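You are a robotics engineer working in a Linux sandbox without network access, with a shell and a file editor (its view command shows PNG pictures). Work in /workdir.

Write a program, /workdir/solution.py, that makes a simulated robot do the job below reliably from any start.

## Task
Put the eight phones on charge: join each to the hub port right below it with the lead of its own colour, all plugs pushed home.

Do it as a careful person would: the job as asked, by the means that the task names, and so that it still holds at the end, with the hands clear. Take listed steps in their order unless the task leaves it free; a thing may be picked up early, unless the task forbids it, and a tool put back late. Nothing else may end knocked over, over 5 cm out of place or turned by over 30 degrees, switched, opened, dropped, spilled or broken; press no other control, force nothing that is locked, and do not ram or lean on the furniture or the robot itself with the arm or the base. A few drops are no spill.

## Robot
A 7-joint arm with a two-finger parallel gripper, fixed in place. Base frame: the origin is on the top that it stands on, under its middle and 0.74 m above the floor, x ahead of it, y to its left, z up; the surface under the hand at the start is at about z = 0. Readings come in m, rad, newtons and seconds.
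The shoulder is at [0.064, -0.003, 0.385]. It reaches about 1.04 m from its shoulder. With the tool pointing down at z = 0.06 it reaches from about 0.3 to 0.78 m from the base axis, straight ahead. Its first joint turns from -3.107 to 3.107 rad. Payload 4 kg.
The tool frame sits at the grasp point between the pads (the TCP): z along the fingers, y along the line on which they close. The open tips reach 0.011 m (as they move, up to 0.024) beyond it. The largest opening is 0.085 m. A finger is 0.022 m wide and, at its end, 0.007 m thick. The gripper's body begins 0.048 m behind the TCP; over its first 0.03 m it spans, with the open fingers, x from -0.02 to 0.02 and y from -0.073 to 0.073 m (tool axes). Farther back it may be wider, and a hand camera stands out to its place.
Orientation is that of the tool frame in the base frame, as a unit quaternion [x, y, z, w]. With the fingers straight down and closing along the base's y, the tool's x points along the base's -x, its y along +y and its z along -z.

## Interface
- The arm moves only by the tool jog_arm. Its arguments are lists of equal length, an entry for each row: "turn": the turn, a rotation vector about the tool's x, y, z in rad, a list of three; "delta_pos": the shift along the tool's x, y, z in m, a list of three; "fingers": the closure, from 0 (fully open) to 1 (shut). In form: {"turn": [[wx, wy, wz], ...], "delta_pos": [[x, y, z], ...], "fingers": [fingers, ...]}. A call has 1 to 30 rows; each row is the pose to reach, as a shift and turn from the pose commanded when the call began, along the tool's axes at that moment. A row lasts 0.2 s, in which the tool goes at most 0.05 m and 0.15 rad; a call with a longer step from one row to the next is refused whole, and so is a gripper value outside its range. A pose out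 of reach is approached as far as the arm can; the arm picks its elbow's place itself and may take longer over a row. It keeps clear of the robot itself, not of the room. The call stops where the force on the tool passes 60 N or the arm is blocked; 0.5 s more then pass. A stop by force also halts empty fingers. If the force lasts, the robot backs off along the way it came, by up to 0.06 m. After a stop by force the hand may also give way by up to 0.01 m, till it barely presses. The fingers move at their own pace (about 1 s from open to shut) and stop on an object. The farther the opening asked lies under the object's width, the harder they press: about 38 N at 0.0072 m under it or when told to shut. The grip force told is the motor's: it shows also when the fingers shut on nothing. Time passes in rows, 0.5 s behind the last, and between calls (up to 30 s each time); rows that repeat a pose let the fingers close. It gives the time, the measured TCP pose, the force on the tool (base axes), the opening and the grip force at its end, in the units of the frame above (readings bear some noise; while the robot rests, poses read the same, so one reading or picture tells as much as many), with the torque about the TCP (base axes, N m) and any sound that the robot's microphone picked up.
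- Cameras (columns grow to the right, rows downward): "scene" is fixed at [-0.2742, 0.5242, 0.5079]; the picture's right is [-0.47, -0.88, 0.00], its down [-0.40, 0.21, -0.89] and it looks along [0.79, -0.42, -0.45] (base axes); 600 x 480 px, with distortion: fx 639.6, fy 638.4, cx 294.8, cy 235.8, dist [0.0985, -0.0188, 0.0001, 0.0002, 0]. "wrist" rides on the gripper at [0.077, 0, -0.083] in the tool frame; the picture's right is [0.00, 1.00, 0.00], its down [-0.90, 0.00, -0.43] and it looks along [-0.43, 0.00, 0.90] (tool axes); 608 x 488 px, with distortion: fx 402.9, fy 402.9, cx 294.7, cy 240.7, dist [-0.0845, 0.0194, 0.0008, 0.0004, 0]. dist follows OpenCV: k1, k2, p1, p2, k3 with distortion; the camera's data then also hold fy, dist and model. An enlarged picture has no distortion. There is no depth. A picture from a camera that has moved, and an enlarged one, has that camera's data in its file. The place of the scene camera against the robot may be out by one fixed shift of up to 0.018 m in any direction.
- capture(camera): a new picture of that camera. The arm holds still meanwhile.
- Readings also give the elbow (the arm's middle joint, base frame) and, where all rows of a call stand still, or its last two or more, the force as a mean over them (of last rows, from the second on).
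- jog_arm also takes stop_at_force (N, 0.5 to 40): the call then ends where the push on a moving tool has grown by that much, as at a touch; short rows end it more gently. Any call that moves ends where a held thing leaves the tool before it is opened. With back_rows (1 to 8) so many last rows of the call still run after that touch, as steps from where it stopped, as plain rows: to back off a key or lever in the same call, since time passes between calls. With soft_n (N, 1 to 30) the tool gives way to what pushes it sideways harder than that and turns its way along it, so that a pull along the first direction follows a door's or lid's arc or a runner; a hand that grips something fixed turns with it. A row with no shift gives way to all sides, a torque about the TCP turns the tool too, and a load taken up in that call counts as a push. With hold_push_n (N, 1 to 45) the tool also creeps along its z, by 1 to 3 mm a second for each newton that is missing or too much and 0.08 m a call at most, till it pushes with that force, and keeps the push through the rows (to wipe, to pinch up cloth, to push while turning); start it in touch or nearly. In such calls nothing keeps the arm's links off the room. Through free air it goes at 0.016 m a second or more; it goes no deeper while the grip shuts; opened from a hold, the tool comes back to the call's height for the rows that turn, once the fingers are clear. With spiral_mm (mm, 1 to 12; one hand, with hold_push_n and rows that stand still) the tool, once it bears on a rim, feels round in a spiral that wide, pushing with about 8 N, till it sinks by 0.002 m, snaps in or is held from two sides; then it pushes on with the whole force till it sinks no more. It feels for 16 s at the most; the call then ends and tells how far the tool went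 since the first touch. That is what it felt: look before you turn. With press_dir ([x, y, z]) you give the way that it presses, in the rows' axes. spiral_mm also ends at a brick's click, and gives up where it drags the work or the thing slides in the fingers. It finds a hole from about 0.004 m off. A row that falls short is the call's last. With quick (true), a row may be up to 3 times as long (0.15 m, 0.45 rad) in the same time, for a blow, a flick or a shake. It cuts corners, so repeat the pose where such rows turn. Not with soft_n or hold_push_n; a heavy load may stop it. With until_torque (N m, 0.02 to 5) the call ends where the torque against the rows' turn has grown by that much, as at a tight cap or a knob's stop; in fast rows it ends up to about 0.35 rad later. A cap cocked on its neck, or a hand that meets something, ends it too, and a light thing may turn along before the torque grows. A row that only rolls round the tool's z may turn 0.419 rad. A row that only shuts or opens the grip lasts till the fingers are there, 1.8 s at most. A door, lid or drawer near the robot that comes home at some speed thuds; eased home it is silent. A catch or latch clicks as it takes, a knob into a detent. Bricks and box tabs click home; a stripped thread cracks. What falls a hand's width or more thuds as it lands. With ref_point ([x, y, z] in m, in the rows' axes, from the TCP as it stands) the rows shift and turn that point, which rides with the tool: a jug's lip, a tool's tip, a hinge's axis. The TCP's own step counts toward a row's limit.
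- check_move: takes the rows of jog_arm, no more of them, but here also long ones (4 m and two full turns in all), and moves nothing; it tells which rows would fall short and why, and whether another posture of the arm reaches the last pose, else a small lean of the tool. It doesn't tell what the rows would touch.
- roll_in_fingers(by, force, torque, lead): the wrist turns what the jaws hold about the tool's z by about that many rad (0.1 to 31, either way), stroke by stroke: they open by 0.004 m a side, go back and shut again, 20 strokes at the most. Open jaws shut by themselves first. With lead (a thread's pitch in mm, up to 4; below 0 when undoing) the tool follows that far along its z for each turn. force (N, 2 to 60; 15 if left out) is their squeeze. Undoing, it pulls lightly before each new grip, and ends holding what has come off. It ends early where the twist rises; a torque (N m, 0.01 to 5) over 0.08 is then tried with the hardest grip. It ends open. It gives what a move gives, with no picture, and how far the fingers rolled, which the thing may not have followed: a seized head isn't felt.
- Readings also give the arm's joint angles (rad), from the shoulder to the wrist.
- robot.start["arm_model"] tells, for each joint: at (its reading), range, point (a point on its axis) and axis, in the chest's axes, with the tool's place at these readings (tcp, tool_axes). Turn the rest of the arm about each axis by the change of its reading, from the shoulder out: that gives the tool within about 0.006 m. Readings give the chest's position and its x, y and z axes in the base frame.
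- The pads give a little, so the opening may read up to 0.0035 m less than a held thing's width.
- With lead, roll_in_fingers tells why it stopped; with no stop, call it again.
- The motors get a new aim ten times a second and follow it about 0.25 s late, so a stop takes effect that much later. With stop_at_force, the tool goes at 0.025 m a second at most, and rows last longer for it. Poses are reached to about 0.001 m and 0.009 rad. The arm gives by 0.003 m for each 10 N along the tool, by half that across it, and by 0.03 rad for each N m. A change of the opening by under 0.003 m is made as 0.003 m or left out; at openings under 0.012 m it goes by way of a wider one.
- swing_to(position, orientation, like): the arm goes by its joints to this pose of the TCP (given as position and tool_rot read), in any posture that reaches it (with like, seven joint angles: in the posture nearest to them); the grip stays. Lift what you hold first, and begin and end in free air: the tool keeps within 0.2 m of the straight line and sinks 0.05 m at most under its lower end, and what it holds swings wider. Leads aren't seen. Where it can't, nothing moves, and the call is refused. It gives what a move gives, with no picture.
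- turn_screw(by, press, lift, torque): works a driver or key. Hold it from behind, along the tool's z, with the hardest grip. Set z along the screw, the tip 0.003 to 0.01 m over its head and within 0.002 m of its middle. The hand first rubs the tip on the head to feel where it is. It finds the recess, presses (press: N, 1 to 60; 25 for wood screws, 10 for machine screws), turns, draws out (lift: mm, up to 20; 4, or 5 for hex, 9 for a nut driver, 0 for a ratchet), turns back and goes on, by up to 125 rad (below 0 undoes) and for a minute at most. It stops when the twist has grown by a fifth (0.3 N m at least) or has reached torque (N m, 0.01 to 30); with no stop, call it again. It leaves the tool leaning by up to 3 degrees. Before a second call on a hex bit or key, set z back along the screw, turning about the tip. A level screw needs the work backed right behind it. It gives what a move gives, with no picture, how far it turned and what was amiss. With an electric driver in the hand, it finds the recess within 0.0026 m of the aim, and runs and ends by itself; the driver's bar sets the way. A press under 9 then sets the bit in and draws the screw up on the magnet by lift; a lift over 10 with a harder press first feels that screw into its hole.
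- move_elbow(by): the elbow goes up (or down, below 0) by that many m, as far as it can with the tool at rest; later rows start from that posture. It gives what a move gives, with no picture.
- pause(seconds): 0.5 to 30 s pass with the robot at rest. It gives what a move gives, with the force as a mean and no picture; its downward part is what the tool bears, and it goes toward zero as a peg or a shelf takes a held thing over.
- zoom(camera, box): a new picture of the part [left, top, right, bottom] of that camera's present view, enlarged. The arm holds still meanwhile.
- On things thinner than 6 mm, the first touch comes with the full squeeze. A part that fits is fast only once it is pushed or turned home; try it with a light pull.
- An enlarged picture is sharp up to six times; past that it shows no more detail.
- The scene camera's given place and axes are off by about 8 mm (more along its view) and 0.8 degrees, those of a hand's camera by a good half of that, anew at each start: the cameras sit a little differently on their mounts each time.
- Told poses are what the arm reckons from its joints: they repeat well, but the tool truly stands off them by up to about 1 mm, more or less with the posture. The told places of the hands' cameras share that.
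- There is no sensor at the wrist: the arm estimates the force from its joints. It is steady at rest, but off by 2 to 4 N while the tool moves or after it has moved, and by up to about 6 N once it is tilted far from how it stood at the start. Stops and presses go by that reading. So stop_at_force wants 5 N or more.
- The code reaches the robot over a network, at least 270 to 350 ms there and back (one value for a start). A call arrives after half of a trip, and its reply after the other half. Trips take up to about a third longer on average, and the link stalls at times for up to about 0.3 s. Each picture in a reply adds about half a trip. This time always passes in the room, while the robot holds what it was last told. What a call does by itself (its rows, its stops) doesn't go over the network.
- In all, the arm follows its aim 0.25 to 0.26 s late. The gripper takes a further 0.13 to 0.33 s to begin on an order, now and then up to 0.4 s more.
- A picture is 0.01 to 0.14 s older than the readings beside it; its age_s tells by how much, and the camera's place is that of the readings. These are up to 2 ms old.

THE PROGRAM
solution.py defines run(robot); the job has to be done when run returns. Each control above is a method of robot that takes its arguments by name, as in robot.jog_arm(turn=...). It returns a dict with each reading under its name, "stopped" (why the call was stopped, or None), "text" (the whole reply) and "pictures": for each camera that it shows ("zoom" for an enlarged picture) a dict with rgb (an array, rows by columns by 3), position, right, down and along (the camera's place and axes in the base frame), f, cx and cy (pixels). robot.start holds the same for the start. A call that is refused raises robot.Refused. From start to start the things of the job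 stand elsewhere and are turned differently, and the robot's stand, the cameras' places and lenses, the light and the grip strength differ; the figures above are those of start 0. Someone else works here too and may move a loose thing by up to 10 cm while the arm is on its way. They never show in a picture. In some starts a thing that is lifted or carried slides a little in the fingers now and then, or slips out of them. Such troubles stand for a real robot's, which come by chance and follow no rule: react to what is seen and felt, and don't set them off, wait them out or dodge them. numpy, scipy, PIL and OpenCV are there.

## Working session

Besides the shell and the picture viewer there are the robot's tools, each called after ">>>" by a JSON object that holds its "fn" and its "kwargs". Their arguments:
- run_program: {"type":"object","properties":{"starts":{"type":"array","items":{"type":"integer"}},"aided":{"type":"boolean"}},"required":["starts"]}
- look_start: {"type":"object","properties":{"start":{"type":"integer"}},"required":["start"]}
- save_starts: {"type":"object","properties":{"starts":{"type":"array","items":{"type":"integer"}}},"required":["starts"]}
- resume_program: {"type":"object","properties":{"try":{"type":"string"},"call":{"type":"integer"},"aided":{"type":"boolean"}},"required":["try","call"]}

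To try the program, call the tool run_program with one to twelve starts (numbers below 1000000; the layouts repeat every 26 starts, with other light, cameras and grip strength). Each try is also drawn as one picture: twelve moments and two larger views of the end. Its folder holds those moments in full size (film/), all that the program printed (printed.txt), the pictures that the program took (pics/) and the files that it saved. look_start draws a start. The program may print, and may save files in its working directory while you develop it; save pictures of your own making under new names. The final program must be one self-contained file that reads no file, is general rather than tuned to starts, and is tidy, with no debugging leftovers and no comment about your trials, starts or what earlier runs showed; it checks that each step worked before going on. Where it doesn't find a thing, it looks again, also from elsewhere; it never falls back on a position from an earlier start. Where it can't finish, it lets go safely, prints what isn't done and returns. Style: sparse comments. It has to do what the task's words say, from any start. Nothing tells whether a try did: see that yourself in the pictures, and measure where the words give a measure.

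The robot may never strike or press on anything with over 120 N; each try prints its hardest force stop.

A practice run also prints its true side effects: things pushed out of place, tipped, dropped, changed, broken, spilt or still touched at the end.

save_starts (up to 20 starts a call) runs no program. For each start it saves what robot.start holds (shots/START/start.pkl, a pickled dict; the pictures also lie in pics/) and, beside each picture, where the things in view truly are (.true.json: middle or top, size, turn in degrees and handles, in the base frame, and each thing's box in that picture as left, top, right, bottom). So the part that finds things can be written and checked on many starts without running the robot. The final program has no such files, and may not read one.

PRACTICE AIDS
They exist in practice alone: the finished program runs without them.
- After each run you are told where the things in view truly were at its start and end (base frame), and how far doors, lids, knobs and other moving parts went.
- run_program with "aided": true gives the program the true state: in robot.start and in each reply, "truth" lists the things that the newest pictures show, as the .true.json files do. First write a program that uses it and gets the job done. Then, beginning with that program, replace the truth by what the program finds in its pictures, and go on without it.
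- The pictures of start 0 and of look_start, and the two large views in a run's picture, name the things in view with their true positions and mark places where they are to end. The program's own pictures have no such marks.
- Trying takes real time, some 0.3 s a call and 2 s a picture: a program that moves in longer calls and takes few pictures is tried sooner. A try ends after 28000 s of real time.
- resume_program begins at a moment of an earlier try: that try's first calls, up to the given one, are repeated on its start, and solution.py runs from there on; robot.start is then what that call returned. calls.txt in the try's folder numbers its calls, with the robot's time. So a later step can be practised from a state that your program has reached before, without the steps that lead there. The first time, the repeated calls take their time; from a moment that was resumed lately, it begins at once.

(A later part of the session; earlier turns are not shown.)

View /workdir/v/m.jpg

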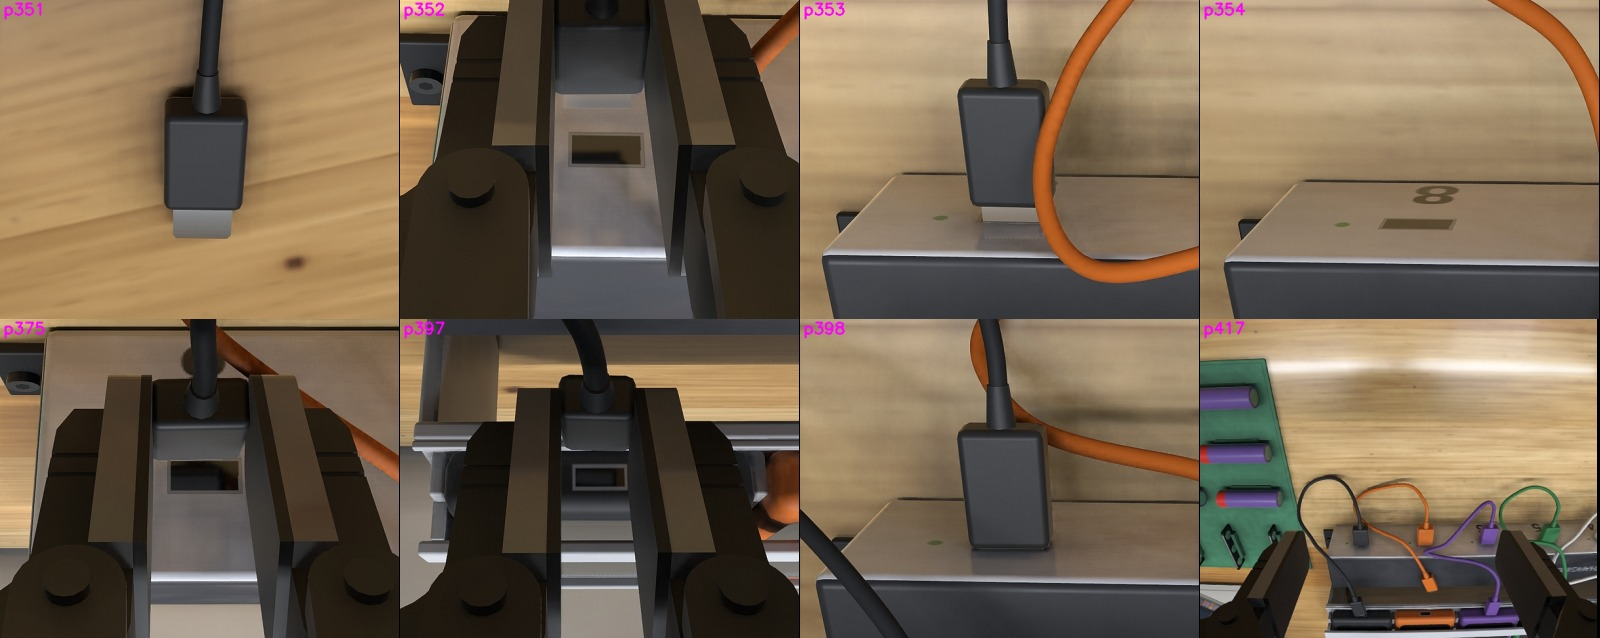

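```bash
cd /workdir && wc -l src/*.py && cat src/e_job.py
```

```text
  294 src/a_base.py
  239 src/b_bench.py
  389 src/c_leads.py
  279 src/d_hand.py
   52 src/dev.py
  319 src/e_job.py
 1572 total


# The job

FLUSH = 0.0004
MOST_OVERLAP = 0.016
SCANS = (
    [(x, y, 0.25) for x, y in ((0.12, -0.37), (0.06, -0.22), (0.24, -0.22), (0.42, -0.22), (0.37, -0.37))],
    [(x, y, 0.19) for y, way in ((-0.4, -1), (-0.27, 1), (-0.14, -1)) for x in (0.02, 0.17, 0.32, 0.47)[::way]],
)


def in_zone(points, k):
    """Which points lie where the k-th lead is laid while it is plugged in."""
    return (np.abs(points[..., 0] - k * PITCH - 0.04) < 0.07) & (points[..., 1] > -0.185)


def touching(one, other):
    gaps = np.linalg.norm(one.points[:, None] - other.points, axis=2) - one.radii[:, None] - other.radii
    return np.nonzero(gaps < -0.001)


def covers(one, other):
    mine, theirs = touching(one, other)
    return len(mine) > 0 and one.shown[mine].min() > other.shown[theirs].min()


def finger_room(plug, leads):
    """The room left between the opened fingers and whatever lies beside the plug or cable."""
    points = np.vstack([lead.points for lead in leads.values()])
    radii = np.concatenate([lead.radii for lead in leads.values()])
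    across, along = np.abs((points - plug.centre[:2]) @ turn_z(plug.yaw)[:2, :2] + [0, 0.006]).T
    beside = across > 0.004
    outer = max(plug.kind.width + SLACK, 0.013) / 2 + FINGER_THICK
    gaps = np.hypot(np.maximum(across - outer, 0), np.maximum(along - FINGER_HALF, 0)) - radii
    return gaps[beside].min(initial=1.0)


def turned_over(lead):
    """Whether the cable bends to the wrong side on its way from the wide plug to the small one."""
    steps = np.diff(lead.cable, axis=0)
    return wrap(np.diff(np.arctan2(steps[:, 1], steps[:, 0]))).sum() < -0.5


def cord_at(cable, index):
    way = cable[index - 2] - cable[index + 2]
    return Plug(CORD, np.append(cable[index, :2], 0.002), np.arctan2(-way[0], way[1]))


class Job:
    def __init__(self, arm):
        self.arm = arm
        phone_ports, colours = survey(arm)
        self.seats = {(k, kind): seat(kind, ports[k]) for k in range(PORTS)
                      for kind, ports in ((WIDE, port_places(0)), (SMALL, phone_ports))}
        self.palette = Palette(colours)
        self.hand = Hand(arm, self.palette)
        self.table, self.standoffs = None, {}
        self.presses, self.unplugs, self.spreads = Counter(), Counter(), Counter()

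    def pending(self, k):
        """The plugs not yet home. One that has had a second, firm push gets a wider margin."""
        return [kind for kind in (WIDE, SMALL)
                if self.standoffs.get((k, kind), np.inf) > FLUSH * (2 if self.presses[k, kind] else 1)]

    def plugged(self, k):
        return [kind for kind in (WIDE, SMALL) if (k, kind) in self.standoffs]

    def inspect(self, k):
        """See whether the plugs put into the k-th pair of ports are there, and how far they stand out."""
        arm = self.arm
        for kind in self.plugged(k):
            goal, spot = self.seats[k, kind], np.array([k * PITCH - 0.04, 0.03, 0.16])
            arm.set_opening(OPENING)
            if np.linalg.norm(arm.aim - spot) > 0.005:
                self.hand.go(spot, 0.0, 0.15)
            self.standoffs[k, kind] = standoff(Closeup(arm.zoom(goal.centre), self.palette, k), goal)
            if self.standoffs[k, kind] is None:
                del self.standoffs[k, kind]
        note('inspect', k, [round(float(self.standoffs.get((k, kind), -1)) * 1000, 1) for kind in (WIDE, SMALL)])

    def scan(self):
        """Map the table, from more places if a loose lead does not show whole."""
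        arm = self.arm
        doubtful = [k for k in range(PORTS) if not self.plugged(k)]
        self.hand.rise(0.22)
        arm.set_opening(OPENING)
        views, leads = [], {}
        for places in SCANS:
            for place in np.array(places):
                if not views:
                    arm.swing(place, 0.0, 0.15)
                arm.travel((place, 0.0, 0.15))
                views.append(arm.look())
            self.table = TableMap(views, self.palette)
            for k, lead in self.table.leads(doubtful).items():
                leads[k] = max(leads.get(k, lead), lead, key=lambda one: len(one.plugs) + one.support)
            note('scan', ' '.join('%d:%d/%.1f' % (k, len(lead.plugs), lead.support) for k, lead in leads.items()), picture(self.table, leads))
            doubtful = [k for k in doubtful if k not in leads or len(leads[k].plugs) < 2]
            if not doubtful:
                break
        return leads

    def free_spot(self, k, now, leads, tilt):
        """Where the k-th lead can wait for its turn, as a frame at its bend, and whether to drag it there."""
        table = self.table
        taken = (~table.wood).astype(np.uint8)
        for j, lead in leads.items():
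            for pixel, radius in zip(table.pixels(lead.points), lead.radii):
                if j != k:
                    cv2.circle(taken, pixel.astype(int), int(radius / table.RES) + 2, 1, -1)
        room = cv2.distanceTransform(1 - taken, cv2.DIST_L2, 3) * table.RES
        shape = grid([-0.033, 0, 0], 0.011 * X, 0.014 * Y, 7, 11).reshape(-1, 3)
        splayed = shape * (1 + np.outer(shape[:, 1], 5 * X))
        lead = leads[k]
        start = lead.cable[len(lead.cable) // 2] * [1, 1, 0]
        trails = len(lead.plugs) == 2 and not turned_over(lead) and all(abs(p.yaw) < 0.8 for p in lead.plugs.values())

        def cost(points):
            crowding = np.mean(np.maximum(1 - read(room, table.pixels(points)) / 0.025, 0) ** 2)
            return 2 * crowding + sum(in_zone(points, j).any() for j in range(now, k + 1))

        options = []
        for yaw in (0.0, np.pi / 2):
            for bend in grid([0.06, -0.43, 0], 0.02 * X, 0.02 * Y, 23, 11).reshape(-1, 3):
                spot, shift = Frame(bend, yaw), bend - start
                options.append((cost(spot.out(splayed)) + 0.3 + 0.01 * yaw + 0.02 * abs(bend[0] - 0.25), spot, False))
                if trails and not yaw and abs(shift[0]) < -0.7 * shift[1] - 0.03:
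                    way = read(room, table.pixels(np.linspace(start, bend, 30)))
                    effort = 2 * np.mean(way < 0.012) + 0.5 * abs(shift[0]) - 0.1 * shift[1]
                    options.append((cost(spot.out(shape)) + effort, spot, True))
        for _, spot, dragged in sorted(options, key=lambda option: option[0]):
            wide = Plug(WIDE, spot.out([-0.02, 0.12, 0.004]), spot.yaw)
            if (self.hand.can_hold(Plug(CORD, spot.origin + 0.002 * Z, spot.yaw + np.pi / 2), tilt)
                    and self.hand.best_tilt(wide, self.seats[k, WIDE]) is not None):
                return spot, dragged
        raise Setback('there is no room to put a lead aside')

    def best_cord(self, cords, leads):
        """The first of these places on a cable that has room for the fingers, or nearly so."""
        def cost(index):
            cord = cords[index]
            return index + 8000 * max(0.003 - finger_room(cord, leads), 0) + 4000 * self.table.overlap(cord)

        ranked = [cords[index] for index in sorted(range(len(cords)), key=cost)]
        return next((cord for cord in ranked if self.hand.best_tilt(cord) is not None), ranked[0])

    def park(self, k, now, leads):
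        """Take a lead by its cable, as near to the middle as there is room, and put it aside."""
        hand, lead = self.hand, leads[k]
        middle = len(lead.cable) // 2
        self.unplugs[k] = self.spreads[k] = 0
        cord = self.best_cord([cord_at(lead.cable, middle + i) for i in sorted(range(-20, 21), key=abs)], leads)
        tilt = hand.tilt_for(cord)
        spot, dragged = self.free_spot(k, now, leads, tilt)
        note('park', k, 'drag' if dragged else 'lift', cord.centre, spot.origin, spot.yaw)
        hand.take_cord(k, cord, lead.cable, tilt)
        if dragged:
            hand.drag(cord, (spot.origin - lead.cable[middle]) * [1, 1, 0])
        else:
            hand.move_by_bend(spot)

    def spread(self, k, leads):
        """Draw the small plug away from the wide one by its cable, to make room for a finger."""
        hand, cable = self.hand, leads[k].cable
        self.spreads[k] += 1
        cord = self.best_cord([cord_at(cable[::-1], i) for i in range(5, 20)], leads)
        note('park', k, 'spread', cord.centre, cord.yaw)
        hand.take_cord(k, cord, cable, hand.tilt_for(cord))
        hand.drag(cord, (0.015 + 0.015 * self.spreads[k]) * heading(cord.yaw - np.pi / 2))

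    def can_take(self, k, plug):
        """Whether a plug can be taken and brought to its port past the lead's other, seated plug."""
        hand, others = self.hand, self.hand.obstacles
        hand.obstacles = np.vstack([others, obstacles([self.seats[k, WIDE if plug.kind is SMALL else SMALL]])])
        target = hand.within_grasp(plug, self.seats[k, plug.kind])
        hand.obstacles = others
        return target is not None and self.table.overlap(plug) < MOST_OVERLAP

    def first_plug(self, k, misses):
        """Clear the way for the k-th lead, or else plug it into the hub."""
        hand, goal = self.hand, self.seats[k, WIDE]
        leads = self.scan()
        if k not in leads:
            raise Setback('its lead is not to be seen')
        first = next((j for j in leads if j != k and in_zone(leads[j].points, k).any()), k)
        for _ in leads:
            first = next((j for j in leads if j != first and covers(leads[j], leads[first])), first)
        wide, small = leads[k].plugs.get(WIDE), leads[k].plugs.get(SMALL)
        if (first != k or wide is None or misses % 3 == 2 or self.unplugs[k] > 5 or turned_over(leads[k])
                or self.table.overlap(wide) > MOST_OVERLAP or hand.best_tilt(wide, goal) is None):
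            return self.park(first, k, leads)
        if finger_room(wide, {k: leads[k]}) < 0.001 and self.spreads[k] < 3:
            return self.spread(k, leads)
        if finger_room(wide, leads) < 0.001:
            return self.park(k, k, leads)
        wide = hand.take(k, wide, goal)
        if (small and np.linalg.norm((wide.centre - goal.centre)[:2]) < 0.06 and abs(wide.yaw) < 0.5
                and self.can_take(k, small)):
            hand.lift_to_port(wide, goal)
        else:
            hand.lay_at_hub(goal)
        self.plug_in(k)

    def second_plug(self, k, kind):
        """Plug in the free end of a lead; if that cannot be got at, pull the other end out again."""
        arm, hand, goal = self.arm, self.hand, self.seats[k, kind]
        near = np.array([k * PITCH + 0.05, -0.075, 0.0])
        arm.set_opening(OPENING)
        for offset, yaw in (([-0.02, -0.04, 0.16], 0.0), ([0.02, -0.12, 0.17], 0.2), ([-0.06, -0.02, 0.15], -0.3),
                            ([0.06, -0.02, 0.15], 0.0)):
            hand.go(near + offset, yaw, 0.1)
            plug = find_plug(arm.look(), self.palette, k, kind, near, 0.12)
            if plug:
                break
        if plug is None or not self.can_take(k, plug):
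            note('EV cannot', plug and (plug.centre - k * PITCH * X, round(plug.yaw, 2)))
            return self.unplug(k, self.plugged(k)[0])
        hand.obstacles = obstacles([self.seats[key] for key in self.standoffs])
        hand.lift_to_port(hand.take(k, plug, goal), goal)
        self.plug_in(k)

    def take_plugged(self, k, kind):
        goal = self.seats[k, kind]
        self.hand.take_from_port(goal._replace(centre=goal.centre - self.standoffs[k, kind] * Y))

    def let_go(self, k):
        """Put a held plug down where it is easy to take again."""
        tethered = set(self.plugged(k)) - {self.hand.held}
        x, y, yaw = (0.046, -0.092, -0.55) if tethered else (0.01, -0.075, 0.0)
        self.hand.let_go(Frame([k * PITCH + x, y, 0], yaw))

    def unplug(self, k, kind):
        """Pull a plug out again. A lead that then hangs free is laid anew at once, two times in three."""
        note('EV unplug')
        self.unplugs[k] += 1
        self.take_plugged(k, kind)
        self.hand.pull_out()
        if self.plugged(k) == [WIDE] and self.unplugs[k] % 3:
            self.hand.lay_at_hub(self.seats[k, WIDE])
            self.plug_in(k)
        else:
            self.let_go(k)
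            self.inspect(k)
        if k > 0 and not self.pending(k - 1):
            # The neighbour's loop hangs close by, and may have been caught.
            self.connect(k - 1)

    def plug_in(self, k):
        hand, kind = self.hand, self.hand.held
        self.standoffs[k, kind], self.presses[k, kind] = kind.nose, 0
        if not hand.insert(self.seats[k, kind]):
            raise Setback('the plug did not go in')
        hand.release()
        self.inspect(k)

    def press_home(self, k, kind):
        note('EV press')
        self.presses[k, kind] += 1
        self.take_plugged(k, kind)
        self.hand.push(self.hand.pose(self.seats[k, kind].centre)[0])
        self.hand.release()
        self.inspect(k)

    def step(self, k, misses):
        """Do the next thing that the k-th lead needs, after so many setbacks in a row."""
        kind, plugged = self.pending(k)[0], self.plugged(k)
        self.hand.obstacles = obstacles([self.seats[key] for key in self.standoffs if key[0] != k])
        if not plugged:
            self.first_plug(k, misses)
        elif kind in plugged and self.presses[k, kind] < 3:
            self.press_home(k, kind)
        elif kind in plugged:
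            self.unplug(k, kind)
        elif misses % 3 == 2:
            self.unplug(k, plugged[0])
        else:
            self.second_plug(k, kind)

    def connect(self, k):
        """Work on the k-th lead until both its plugs are seen to be home, or setbacks abound."""
        misses = 0
        for turn in range(24):
            try:
                if misses or not turn:
                    self.inspect(k)
                if not self.pending(k) or misses > 5:
                    return
                self.step(k, misses)
                misses = 0
            except (Setback, ValueError, self.arm.robot.Refused) as setback:
                note('SETBACK', k, setback, traceback.format_exc() if isinstance(setback, ValueError) else '')
                misses += 1
                self.let_go(k)

    def work(self):
        """Go round the phones until a look at all the plugs finds nothing left to do."""
        for _ in range(3):
            for k in filter(self.pending, range(PORTS)):
                note('=== port', k, self.arm.reading['clock'])
                self.connect(k)
            for k in reversed(range(PORTS)):
                self.inspect(k)
            if not any(map(self.pending, range(PORTS))):
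                return


def run(robot):
    arm, job = Arm(robot), None
    try:
        job = Job(arm)
        job.work()
    except (Trouble, Setback, robot.Refused) as trouble:
        print('Stopped:', trouble)
        if job:
            job.hand.let_go()
    arm.move(np.append(arm.aim[:2], max(arm.aim[2], 0.25)))
    undone = [k + 1 for k in range(PORTS) if not job or job.pending(k)]
    print(f'Not on charge: the phones at ports {undone}.' if undone else 'All phones are on charge.')
```

```bash
cd /workdir && cat src/d_hand.py
```

```text
# Taking, laying down and plugging in

SLACK = 0.007
TILTS = np.arange(-0.5, 0.66, 0.05)
TURNS = sorted(np.arange(-6, 7) * 0.05, key=abs)
LAY_PATH = np.array([[0.015, -0.01, 0.22], [0.015, -0.01, 0.16], [0.015, -0.04, 0.14],
                     [0.015, -0.12, 0.07], [0.015, -0.1, 0.02], [0.0, 0.0, 0.0]])


def seat(kind, port):
    return Plug(kind, port - BODY / 2 * Y)


def grip_point(plug, tilt):
    """Where the TCP stands when the very tips of the pads hold the plug by its sides."""
    tip = [0, 0.011 * max(np.sin(tilt), 0) - 0.0083, 0.001 + FINGER_HALF * abs(np.sin(tilt)) - plug.kind.height / 2]
    return plug.centre + plug_axes(plug) @ (tip - TIP_SHUT * tool_axes(0, tilt)[:, 2])


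def obstacles(plugged):
    """Points on the hub, on the rack and round the plugs in their ports, with what lies under them."""
    section = [(-0.001, 0.01), (-0.001, 0.056), (0.053, 0.056), (0.053, 0.1), (0.12, 0.11)]
    points = [grid([-0.045, y, z], 0.01 * X, 0, 56, 1)[0] for start, end in zip(section, section[1:])
              for y, z in np.linspace(start, end, 8)]
    for plug in plugged:
        corner = plug.centre + [-plug.kind.width / 2 - 0.002, -0.024, 0.005]
        points += [grid(corner + side * (plug.kind.width + 0.004) * X, 0.008 * Y, -0.009 * Z, 5, 4).reshape(-1, 3)
                   for side in (0, 1)]
    return np.vstack(points)


def collides(plug, tilt, points):
    """Whether the hand or its camera would touch any of the points while it grips the plug."""
    x, y, z = ((points - grip_point(plug, tilt)) @ tool_axes(plug.yaw, tilt - plug.pitch)).T
    jaw = (plug.kind.width + SLACK) / 2
    levels = [-0.08, -0.048, -0.025, -0.012, 0.004, 0.024]
    depth = np.interp(z, levels, [0.035, 0.02, 0.015, 0.012, 0.011, 0.011], right=0)
    width = np.interp(z, levels, [0.068, 0.06, jaw + 0.036, jaw + 0.018, jaw + 0.012, jaw + 0.008])
    camera = (z < -0.06) & (np.abs(x - 0.05) < 0.05) & (np.abs(y) < 0.045)
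    return bool((camera | ((np.abs(x) < depth) & (np.abs(y) < width))).any())


class Hand:
    def __init__(self, arm, palette):
        self.arm, self.palette = arm, palette
        self.held, self.tilt, self.offset = None, 0.0, np.zeros(3)
        self.obstacles = obstacles([])

    def strain(self, plug, tilt):
        return self.arm.stretch(grip_point(plug, tilt), tool_axes(plug.yaw, tilt - plug.pitch))

    def can_hold(self, plug, tilt):
        return self.strain(plug, tilt) < 0.015 and not collides(plug, tilt, self.obstacles)

    def best_tilt(self, *plugs):
        """The most comfortable tilt at which the hand can hold every one of these, or None."""
        def discomfort(tilt):
            return abs(tilt - 0.15) + 12 * sum(max(self.strain(plug, tilt) + 0.025, 0) for plug in plugs)

        return next((tilt for tilt in sorted(TILTS, key=discomfort)
                     if all(self.can_hold(plug, tilt) for plug in plugs)), None)

    def within_grasp(self, plug, goal):
        """The plug, turned as little as the arm's reach demands of the closing pads; or None."""
        turned = (plug._replace(yaw=plug.yaw + turn) for turn in TURNS)
        return next((plug for plug in turned if self.best_tilt(plug, goal) is not None), None)

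    def tilt_for(self, *plugs):
        tilt = self.best_tilt(*plugs)
        if tilt is None:
            raise Setback('the hand cannot get at it')
        return tilt

    def pose(self, centre, yaw=0.0):
        """The tool's pose that puts the held thing there, level."""
        return centre - tool_axes(yaw, self.tilt) @ self.offset, self.arm.wound(yaw, centre), self.tilt

    def rise(self, height, **options):
        arm = self.arm
        if arm.aim[2] < height - 0.005:
            arm.travel((np.append(arm.aim[:2], height), arm.yaw, arm.tilt), **options)

    def go(self, spot, yaw, tilt):
        """Move the empty hand, high above everything if it has far to go."""
        arm = self.arm
        if np.linalg.norm((arm.aim - spot)[:2]) > 0.12 or abs(arm.yaw - yaw) > 0.6:
            self.rise(0.15)
            arm.travel((np.append(spot[:2], max(spot[2], 0.15)), yaw, tilt), (spot, yaw, tilt))
        else:
            arm.travel((spot, yaw, tilt))

    def hover(self, plug, tilt):
        """Stand over a plug, so that the camera sees it from behind."""
        yaw = self.arm.wound(plug.yaw, plug.centre)
        self.go(plug.centre + 0.115 * Z + (0.018 - 0.07 * tilt) * heading(yaw), yaw, tilt)

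    def take(self, k, plug, goal):
        """Measure a plug on the table from beside and behind, and grip it as its goal requires."""
        arm = self.arm
        arm.set_opening(0.05)
        yaw = arm.wound(plug.yaw, plug.centre)
        spots = [plug.centre + 0.135 * Z + side * heading(yaw + np.pi / 2) for side in (-0.1, 0.1)]
        self.go(min(spots, key=lambda s: max(arm.stretch(s, tool_axes(yaw, 0.15)), -0.02) + 0.01 * s[1]), yaw, 0.15)
        seen = find_plug(arm.look(), self.palette, k, plug.kind, plug.centre, 0.015) or plug
        closeups = [Closeup(arm.zoom(seen.centre), self.palette, k)]
        note('side', seen is not plug)
        plug = max((fit_pose(closeups, guess._replace(yaw=guess.yaw + turn))
                    for guess in (seen, plug) for turn in (0, np.pi)), key=lambda fit: fit.score)
        note('side', plug.score)
        if plug.score < 0.68:
            raise Setback('the plug is no longer there')
        target = self.within_grasp(plug, goal) or plug
        self.hover(target, self.tilt_for(target, goal))
        closeups.append(Closeup(arm.zoom(plug.centre), self.palette, k))
        plug = fit_pose(closeups, plug)
        note('close', k, plug.kind.name, plug.centre - k * PITCH * X, 'yaw %.0f pitch %.0f score %.2f' % (np.degrees(plug.yaw), np.degrees(plug.pitch), plug.score), check(arm, k, plug))
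        if plug.score < 0.74:
            raise Setback('the plug does not show clearly')
        target = self.within_grasp(plug, goal) or plug
        note('turn', target.yaw - plug.yaw)
        turn = abs(target.yaw - plug.yaw)
        if self.grip(target, self.tilt_for(target, goal), 0.008 * turn * heading(target.yaw), 0.015 * turn) > 0.002:
            raise Setback('a finger has landed on something')
        return target

    def take_cord(self, k, cord, cable, tilt):
        self.arm.set_opening(0.05)
        self.hover(cord, tilt)
        shift = find_shift(self.arm.look(), self.palette, k, cable)
        if shift is None:
            raise Setback('the lead is no longer there')
        self.grip(cord._replace(centre=cord.centre + shift), tilt)

    def take_from_port(self, plug):
        """Grip a plug that is in its port, far enough back to leave room for a cable in front."""
        tilt = self.tilt_for(plug)
        self.arm.set_opening(0.05)
        self.hover(plug, tilt)
        self.grip(plug, tilt, -0.003 * Y - 0.004 * Z)

    def grip(self, plug, tilt, shift=0.0, wider=0.0):
        """Close the fingers on a plug or cable. Returns how far the hand was deflected."""
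        arm = self.arm
        point, attitude = grip_point(plug, tilt) + shift, (arm.wound(plug.yaw, plug.centre), tilt - plug.pitch)
        arm.set_opening(max(plug.kind.width + SLACK + wider, 0.013))
        arm.travel((point + 0.06 * Z, *attitude), (point + 0.018 * Z, *attitude), step=0.02)
        arm.travel((point, *attitude), step=0.005, stop_at_force=12)
        if np.linalg.norm(arm.position - point) > 0.003:
            raise Setback('the hand did not get there')
        arm.set_opening(0)
        arm.move(arm.aim, hold=3, loaded=True)
        note('grip', plug.kind.name, arm.width, 'tilt %.2f strain %.3f' % (tilt, self.strain(plug, tilt)), arm.force, (arm.position - point) * 1000, np.round(arm.reading['joint angles'], 1))
        if plug.kind is not CORD and abs(arm.width - plug.kind.width) > 0.0015:
            raise Setback('the plug is not square in the fingers')
        self.held, self.tilt = plug.kind, arm.tilt + plug.pitch
        self.offset = (plug.centre - arm.position) @ arm.axes * [1, 0, 1]
        return np.linalg.norm(arm.position - point)

    def release(self):
        arm = self.arm
        self.held = None
        arm.set_opening(max(arm.width + SLACK, 0.013))
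        arm.move(arm.aim, hold=3, loaded=True)
        arm.resync()
        arm.move(np.append(arm.aim[:2], max(arm.aim[2] + 0.04, 0.13)), step=0.02)

    def set_down(self):
        arm = self.arm
        tips = TIP_SHUT * np.cos(self.tilt) + FINGER_HALF * abs(np.sin(self.tilt))
        height = max(self.pose(self.held.height / 2 * Z)[0][2], tips) + 0.001
        arm.move(np.append(arm.aim[:2], height), step=0.006, stop_at_force=8, loaded=True)
        self.release()

    def let_go(self, spot=None):
        """Put down whatever is still held; a plug goes to the spot if that is near."""
        arm = self.arm
        if self.held is None or arm.width < 0.0005:
            return self.release()
        if spot and self.held is not CORD and np.linalg.norm((arm.aim - spot.origin)[:2]) < 0.17:
            there, yaw, tilt = self.pose(spot.origin + 0.02 * Z, spot.yaw)
            back = np.array([arm.aim[0], min(arm.aim[1], there[1] + 0.03), max(arm.aim[2], there[2] - 0.01)])
            arm.follow([(back, arm.aim_axes), (there, tool_axes(yaw, tilt))], step=0.01, stop_at_force=20, loaded=True)
        self.set_down()

    def pull_out(self):
        """Draw the held plug just clear of its port, and away from the neighbour's loop."""
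        arm = self.arm
        out = arm.position - (self.held.nose + 0.008) * Y
        arm.travel((out, 0.0, self.tilt), (out + 0.015 * X, 0.0, self.tilt), step=0.005, stop_at_force=25)

    def carry(self, centre, yaw):
        """Bring a hanging lead to a place, keeping well back from the hub on the way."""
        arm = self.arm
        goal, yaw, tilt = self.pose(centre, yaw)
        back = [np.array([x, min(y, -0.13), z]) for x, y, z in (arm.aim, goal)]
        arm.travel((back[0], arm.yaw, tilt), (back[1], yaw, tilt), (goal, yaw, tilt), step=0.03)

    def lay_at_hub(self, goal):
        """Let the lead hang from its wide plug, then lay it down as a U on the way to the port."""
        first, *rest = goal.centre - 0.025 * Y + LAY_PATH
        self.rise(0.27, step=0.025)
        self.carry(first, 0.0)
        self.arm.travel(*map(self.pose, rest), step=0.015)

    def lift_to_port(self, plug, goal):
        """Bring a plug from the table nearby to the front of its port."""
        front = goal.centre - 0.028 * Y + 0.002 * Z
        risen = np.array([0.8 * plug.centre[0] + 0.2 * front[0], plug.centre[1] - 0.005, front[2]])
        self.arm.travel(self.pose(plug.centre + 0.025 * Z - 0.005 * Y, plug.yaw),
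                        self.pose(risen, plug.yaw / 2), self.pose(front), step=0.015)

    def drag(self, cord, shift):
        self.arm.travel(*[self.pose(cord.centre + 0.008 * Z + share * shift, cord.yaw) for share in (0, 1)], step=0.015)
        self.set_down()

    def move_by_bend(self, spot):
        """Let a lead hang from its bend, and lay it down with the bend at the spot."""
        yaw = spot.yaw + np.pi / 2
        self.rise(0.2, step=0.02)
        self.carry(spot.out([0, 0.12, 0.18]), yaw)
        path = ([0, 0.12, 0.14], [0, 0.08, 0.115], [0, 0.02, 0.06], [0, 0, 0.02])
        self.arm.travel(*[self.pose(spot.out(point), yaw) for point in path], step=0.015)
        self.set_down()

    def push(self, home):
        """Push the held plug straight at its port, ever harder; True if it went in."""
        arm, nose = self.arm, self.held.nose
        rest, snapped, short = arm.force, False, (home - arm.position)[1]
        for force in (5, 9, 13, 17, 21, 25, 28):
            aim = home - np.clip(short - 0.002, 0, nose - 0.002) * Y + arm.give(force * Y)
            if not arm.move(aim, step=0.003, hold=1, loaded=True):
                raise Setback(arm.reading['stopped'])
            snapped |= 'snap' in arm.reading['text']
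            push, short = (rest - arm.force)[1], (home - arm.position)[1]
            note('  push', force, round(push, 1), round(short * 1000, 1), snapped, np.round((arm.position - home)[::2] * 1000, 1), np.round((rest - arm.force)[::2], 1))
            if (push > 10 and short > nose - 0.0016) or (push > 18 and short < -0.0005) or short < -0.004:
                break
        arm.move(arm.position, step=0.004, hold=1, loaded=True)
        if snapped or 'snap' in arm.reading['text']:
            return True
        if short < 0.002 and not self.holds_fast():
            raise Setback('the plug has shifted in the fingers')
        return short < 0.002

    def holds_fast(self):
        """Whether the held plug withstands a light pull."""
        arm, start = self.arm, self.arm.position
        pull = arm.give(-6 * Y)
        arm.move(start + pull, step=0.003, hold=2, loaded=True)
        followed = (arm.position - start)[1] / pull[1]
        note('EV pull', followed)
        arm.move(start, step=0.003, hold=1, loaded=True)
        return followed < 0.6

    def insert(self, goal):
        """Sight the port past the held plug and plug it in; after a miss, feel all round."""
        arm, nose = self.arm, self.held.nose
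        home = self.pose(goal.centre)[0]
        aside = 0.5 * (arm.outlook().origin - arm.position)[0]
        arm.travel((home + [aside, -nose - 0.012, -0.004], 0.0, self.tilt), step=0.006, hold=1)
        port = find_port(arm.zoom(mouth(goal)), mouth(goal), goal.kind.opening, 0.004)
        note('sight', None if port is None else np.round((port - mouth(goal)) * 1000, 1), self.tilt)
        if port is not None:
            home += port - mouth(goal)
        else:
            # The last lead's loop may hang over the port: brush it aside.
            sweep = home - nose * Y + [[0, -0.03, 0], [0.028, -0.03, 0], [0.028, -0.004, 0], [-0.006, -0.004, 0]]
            arm.travel(*[(point, 0.0, self.tilt) for point in sweep], step=0.008)
        for offset in (0 * Z, Z, -Z, X, -X):
            front = home + 0.0025 * offset - (nose + 0.004) * Y
            for _ in range(2):
                arm.travel((front, 0.0, self.tilt), step=0.006, hold=1)
            note('before', check(arm, None, Plug(self.held, arm.position + arm.axes @ self.offset), look=True))
            if self.push(home + 0.0025 * offset):
                return True
            arm.move(front, step=0.004, loaded=True)
        return False
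```

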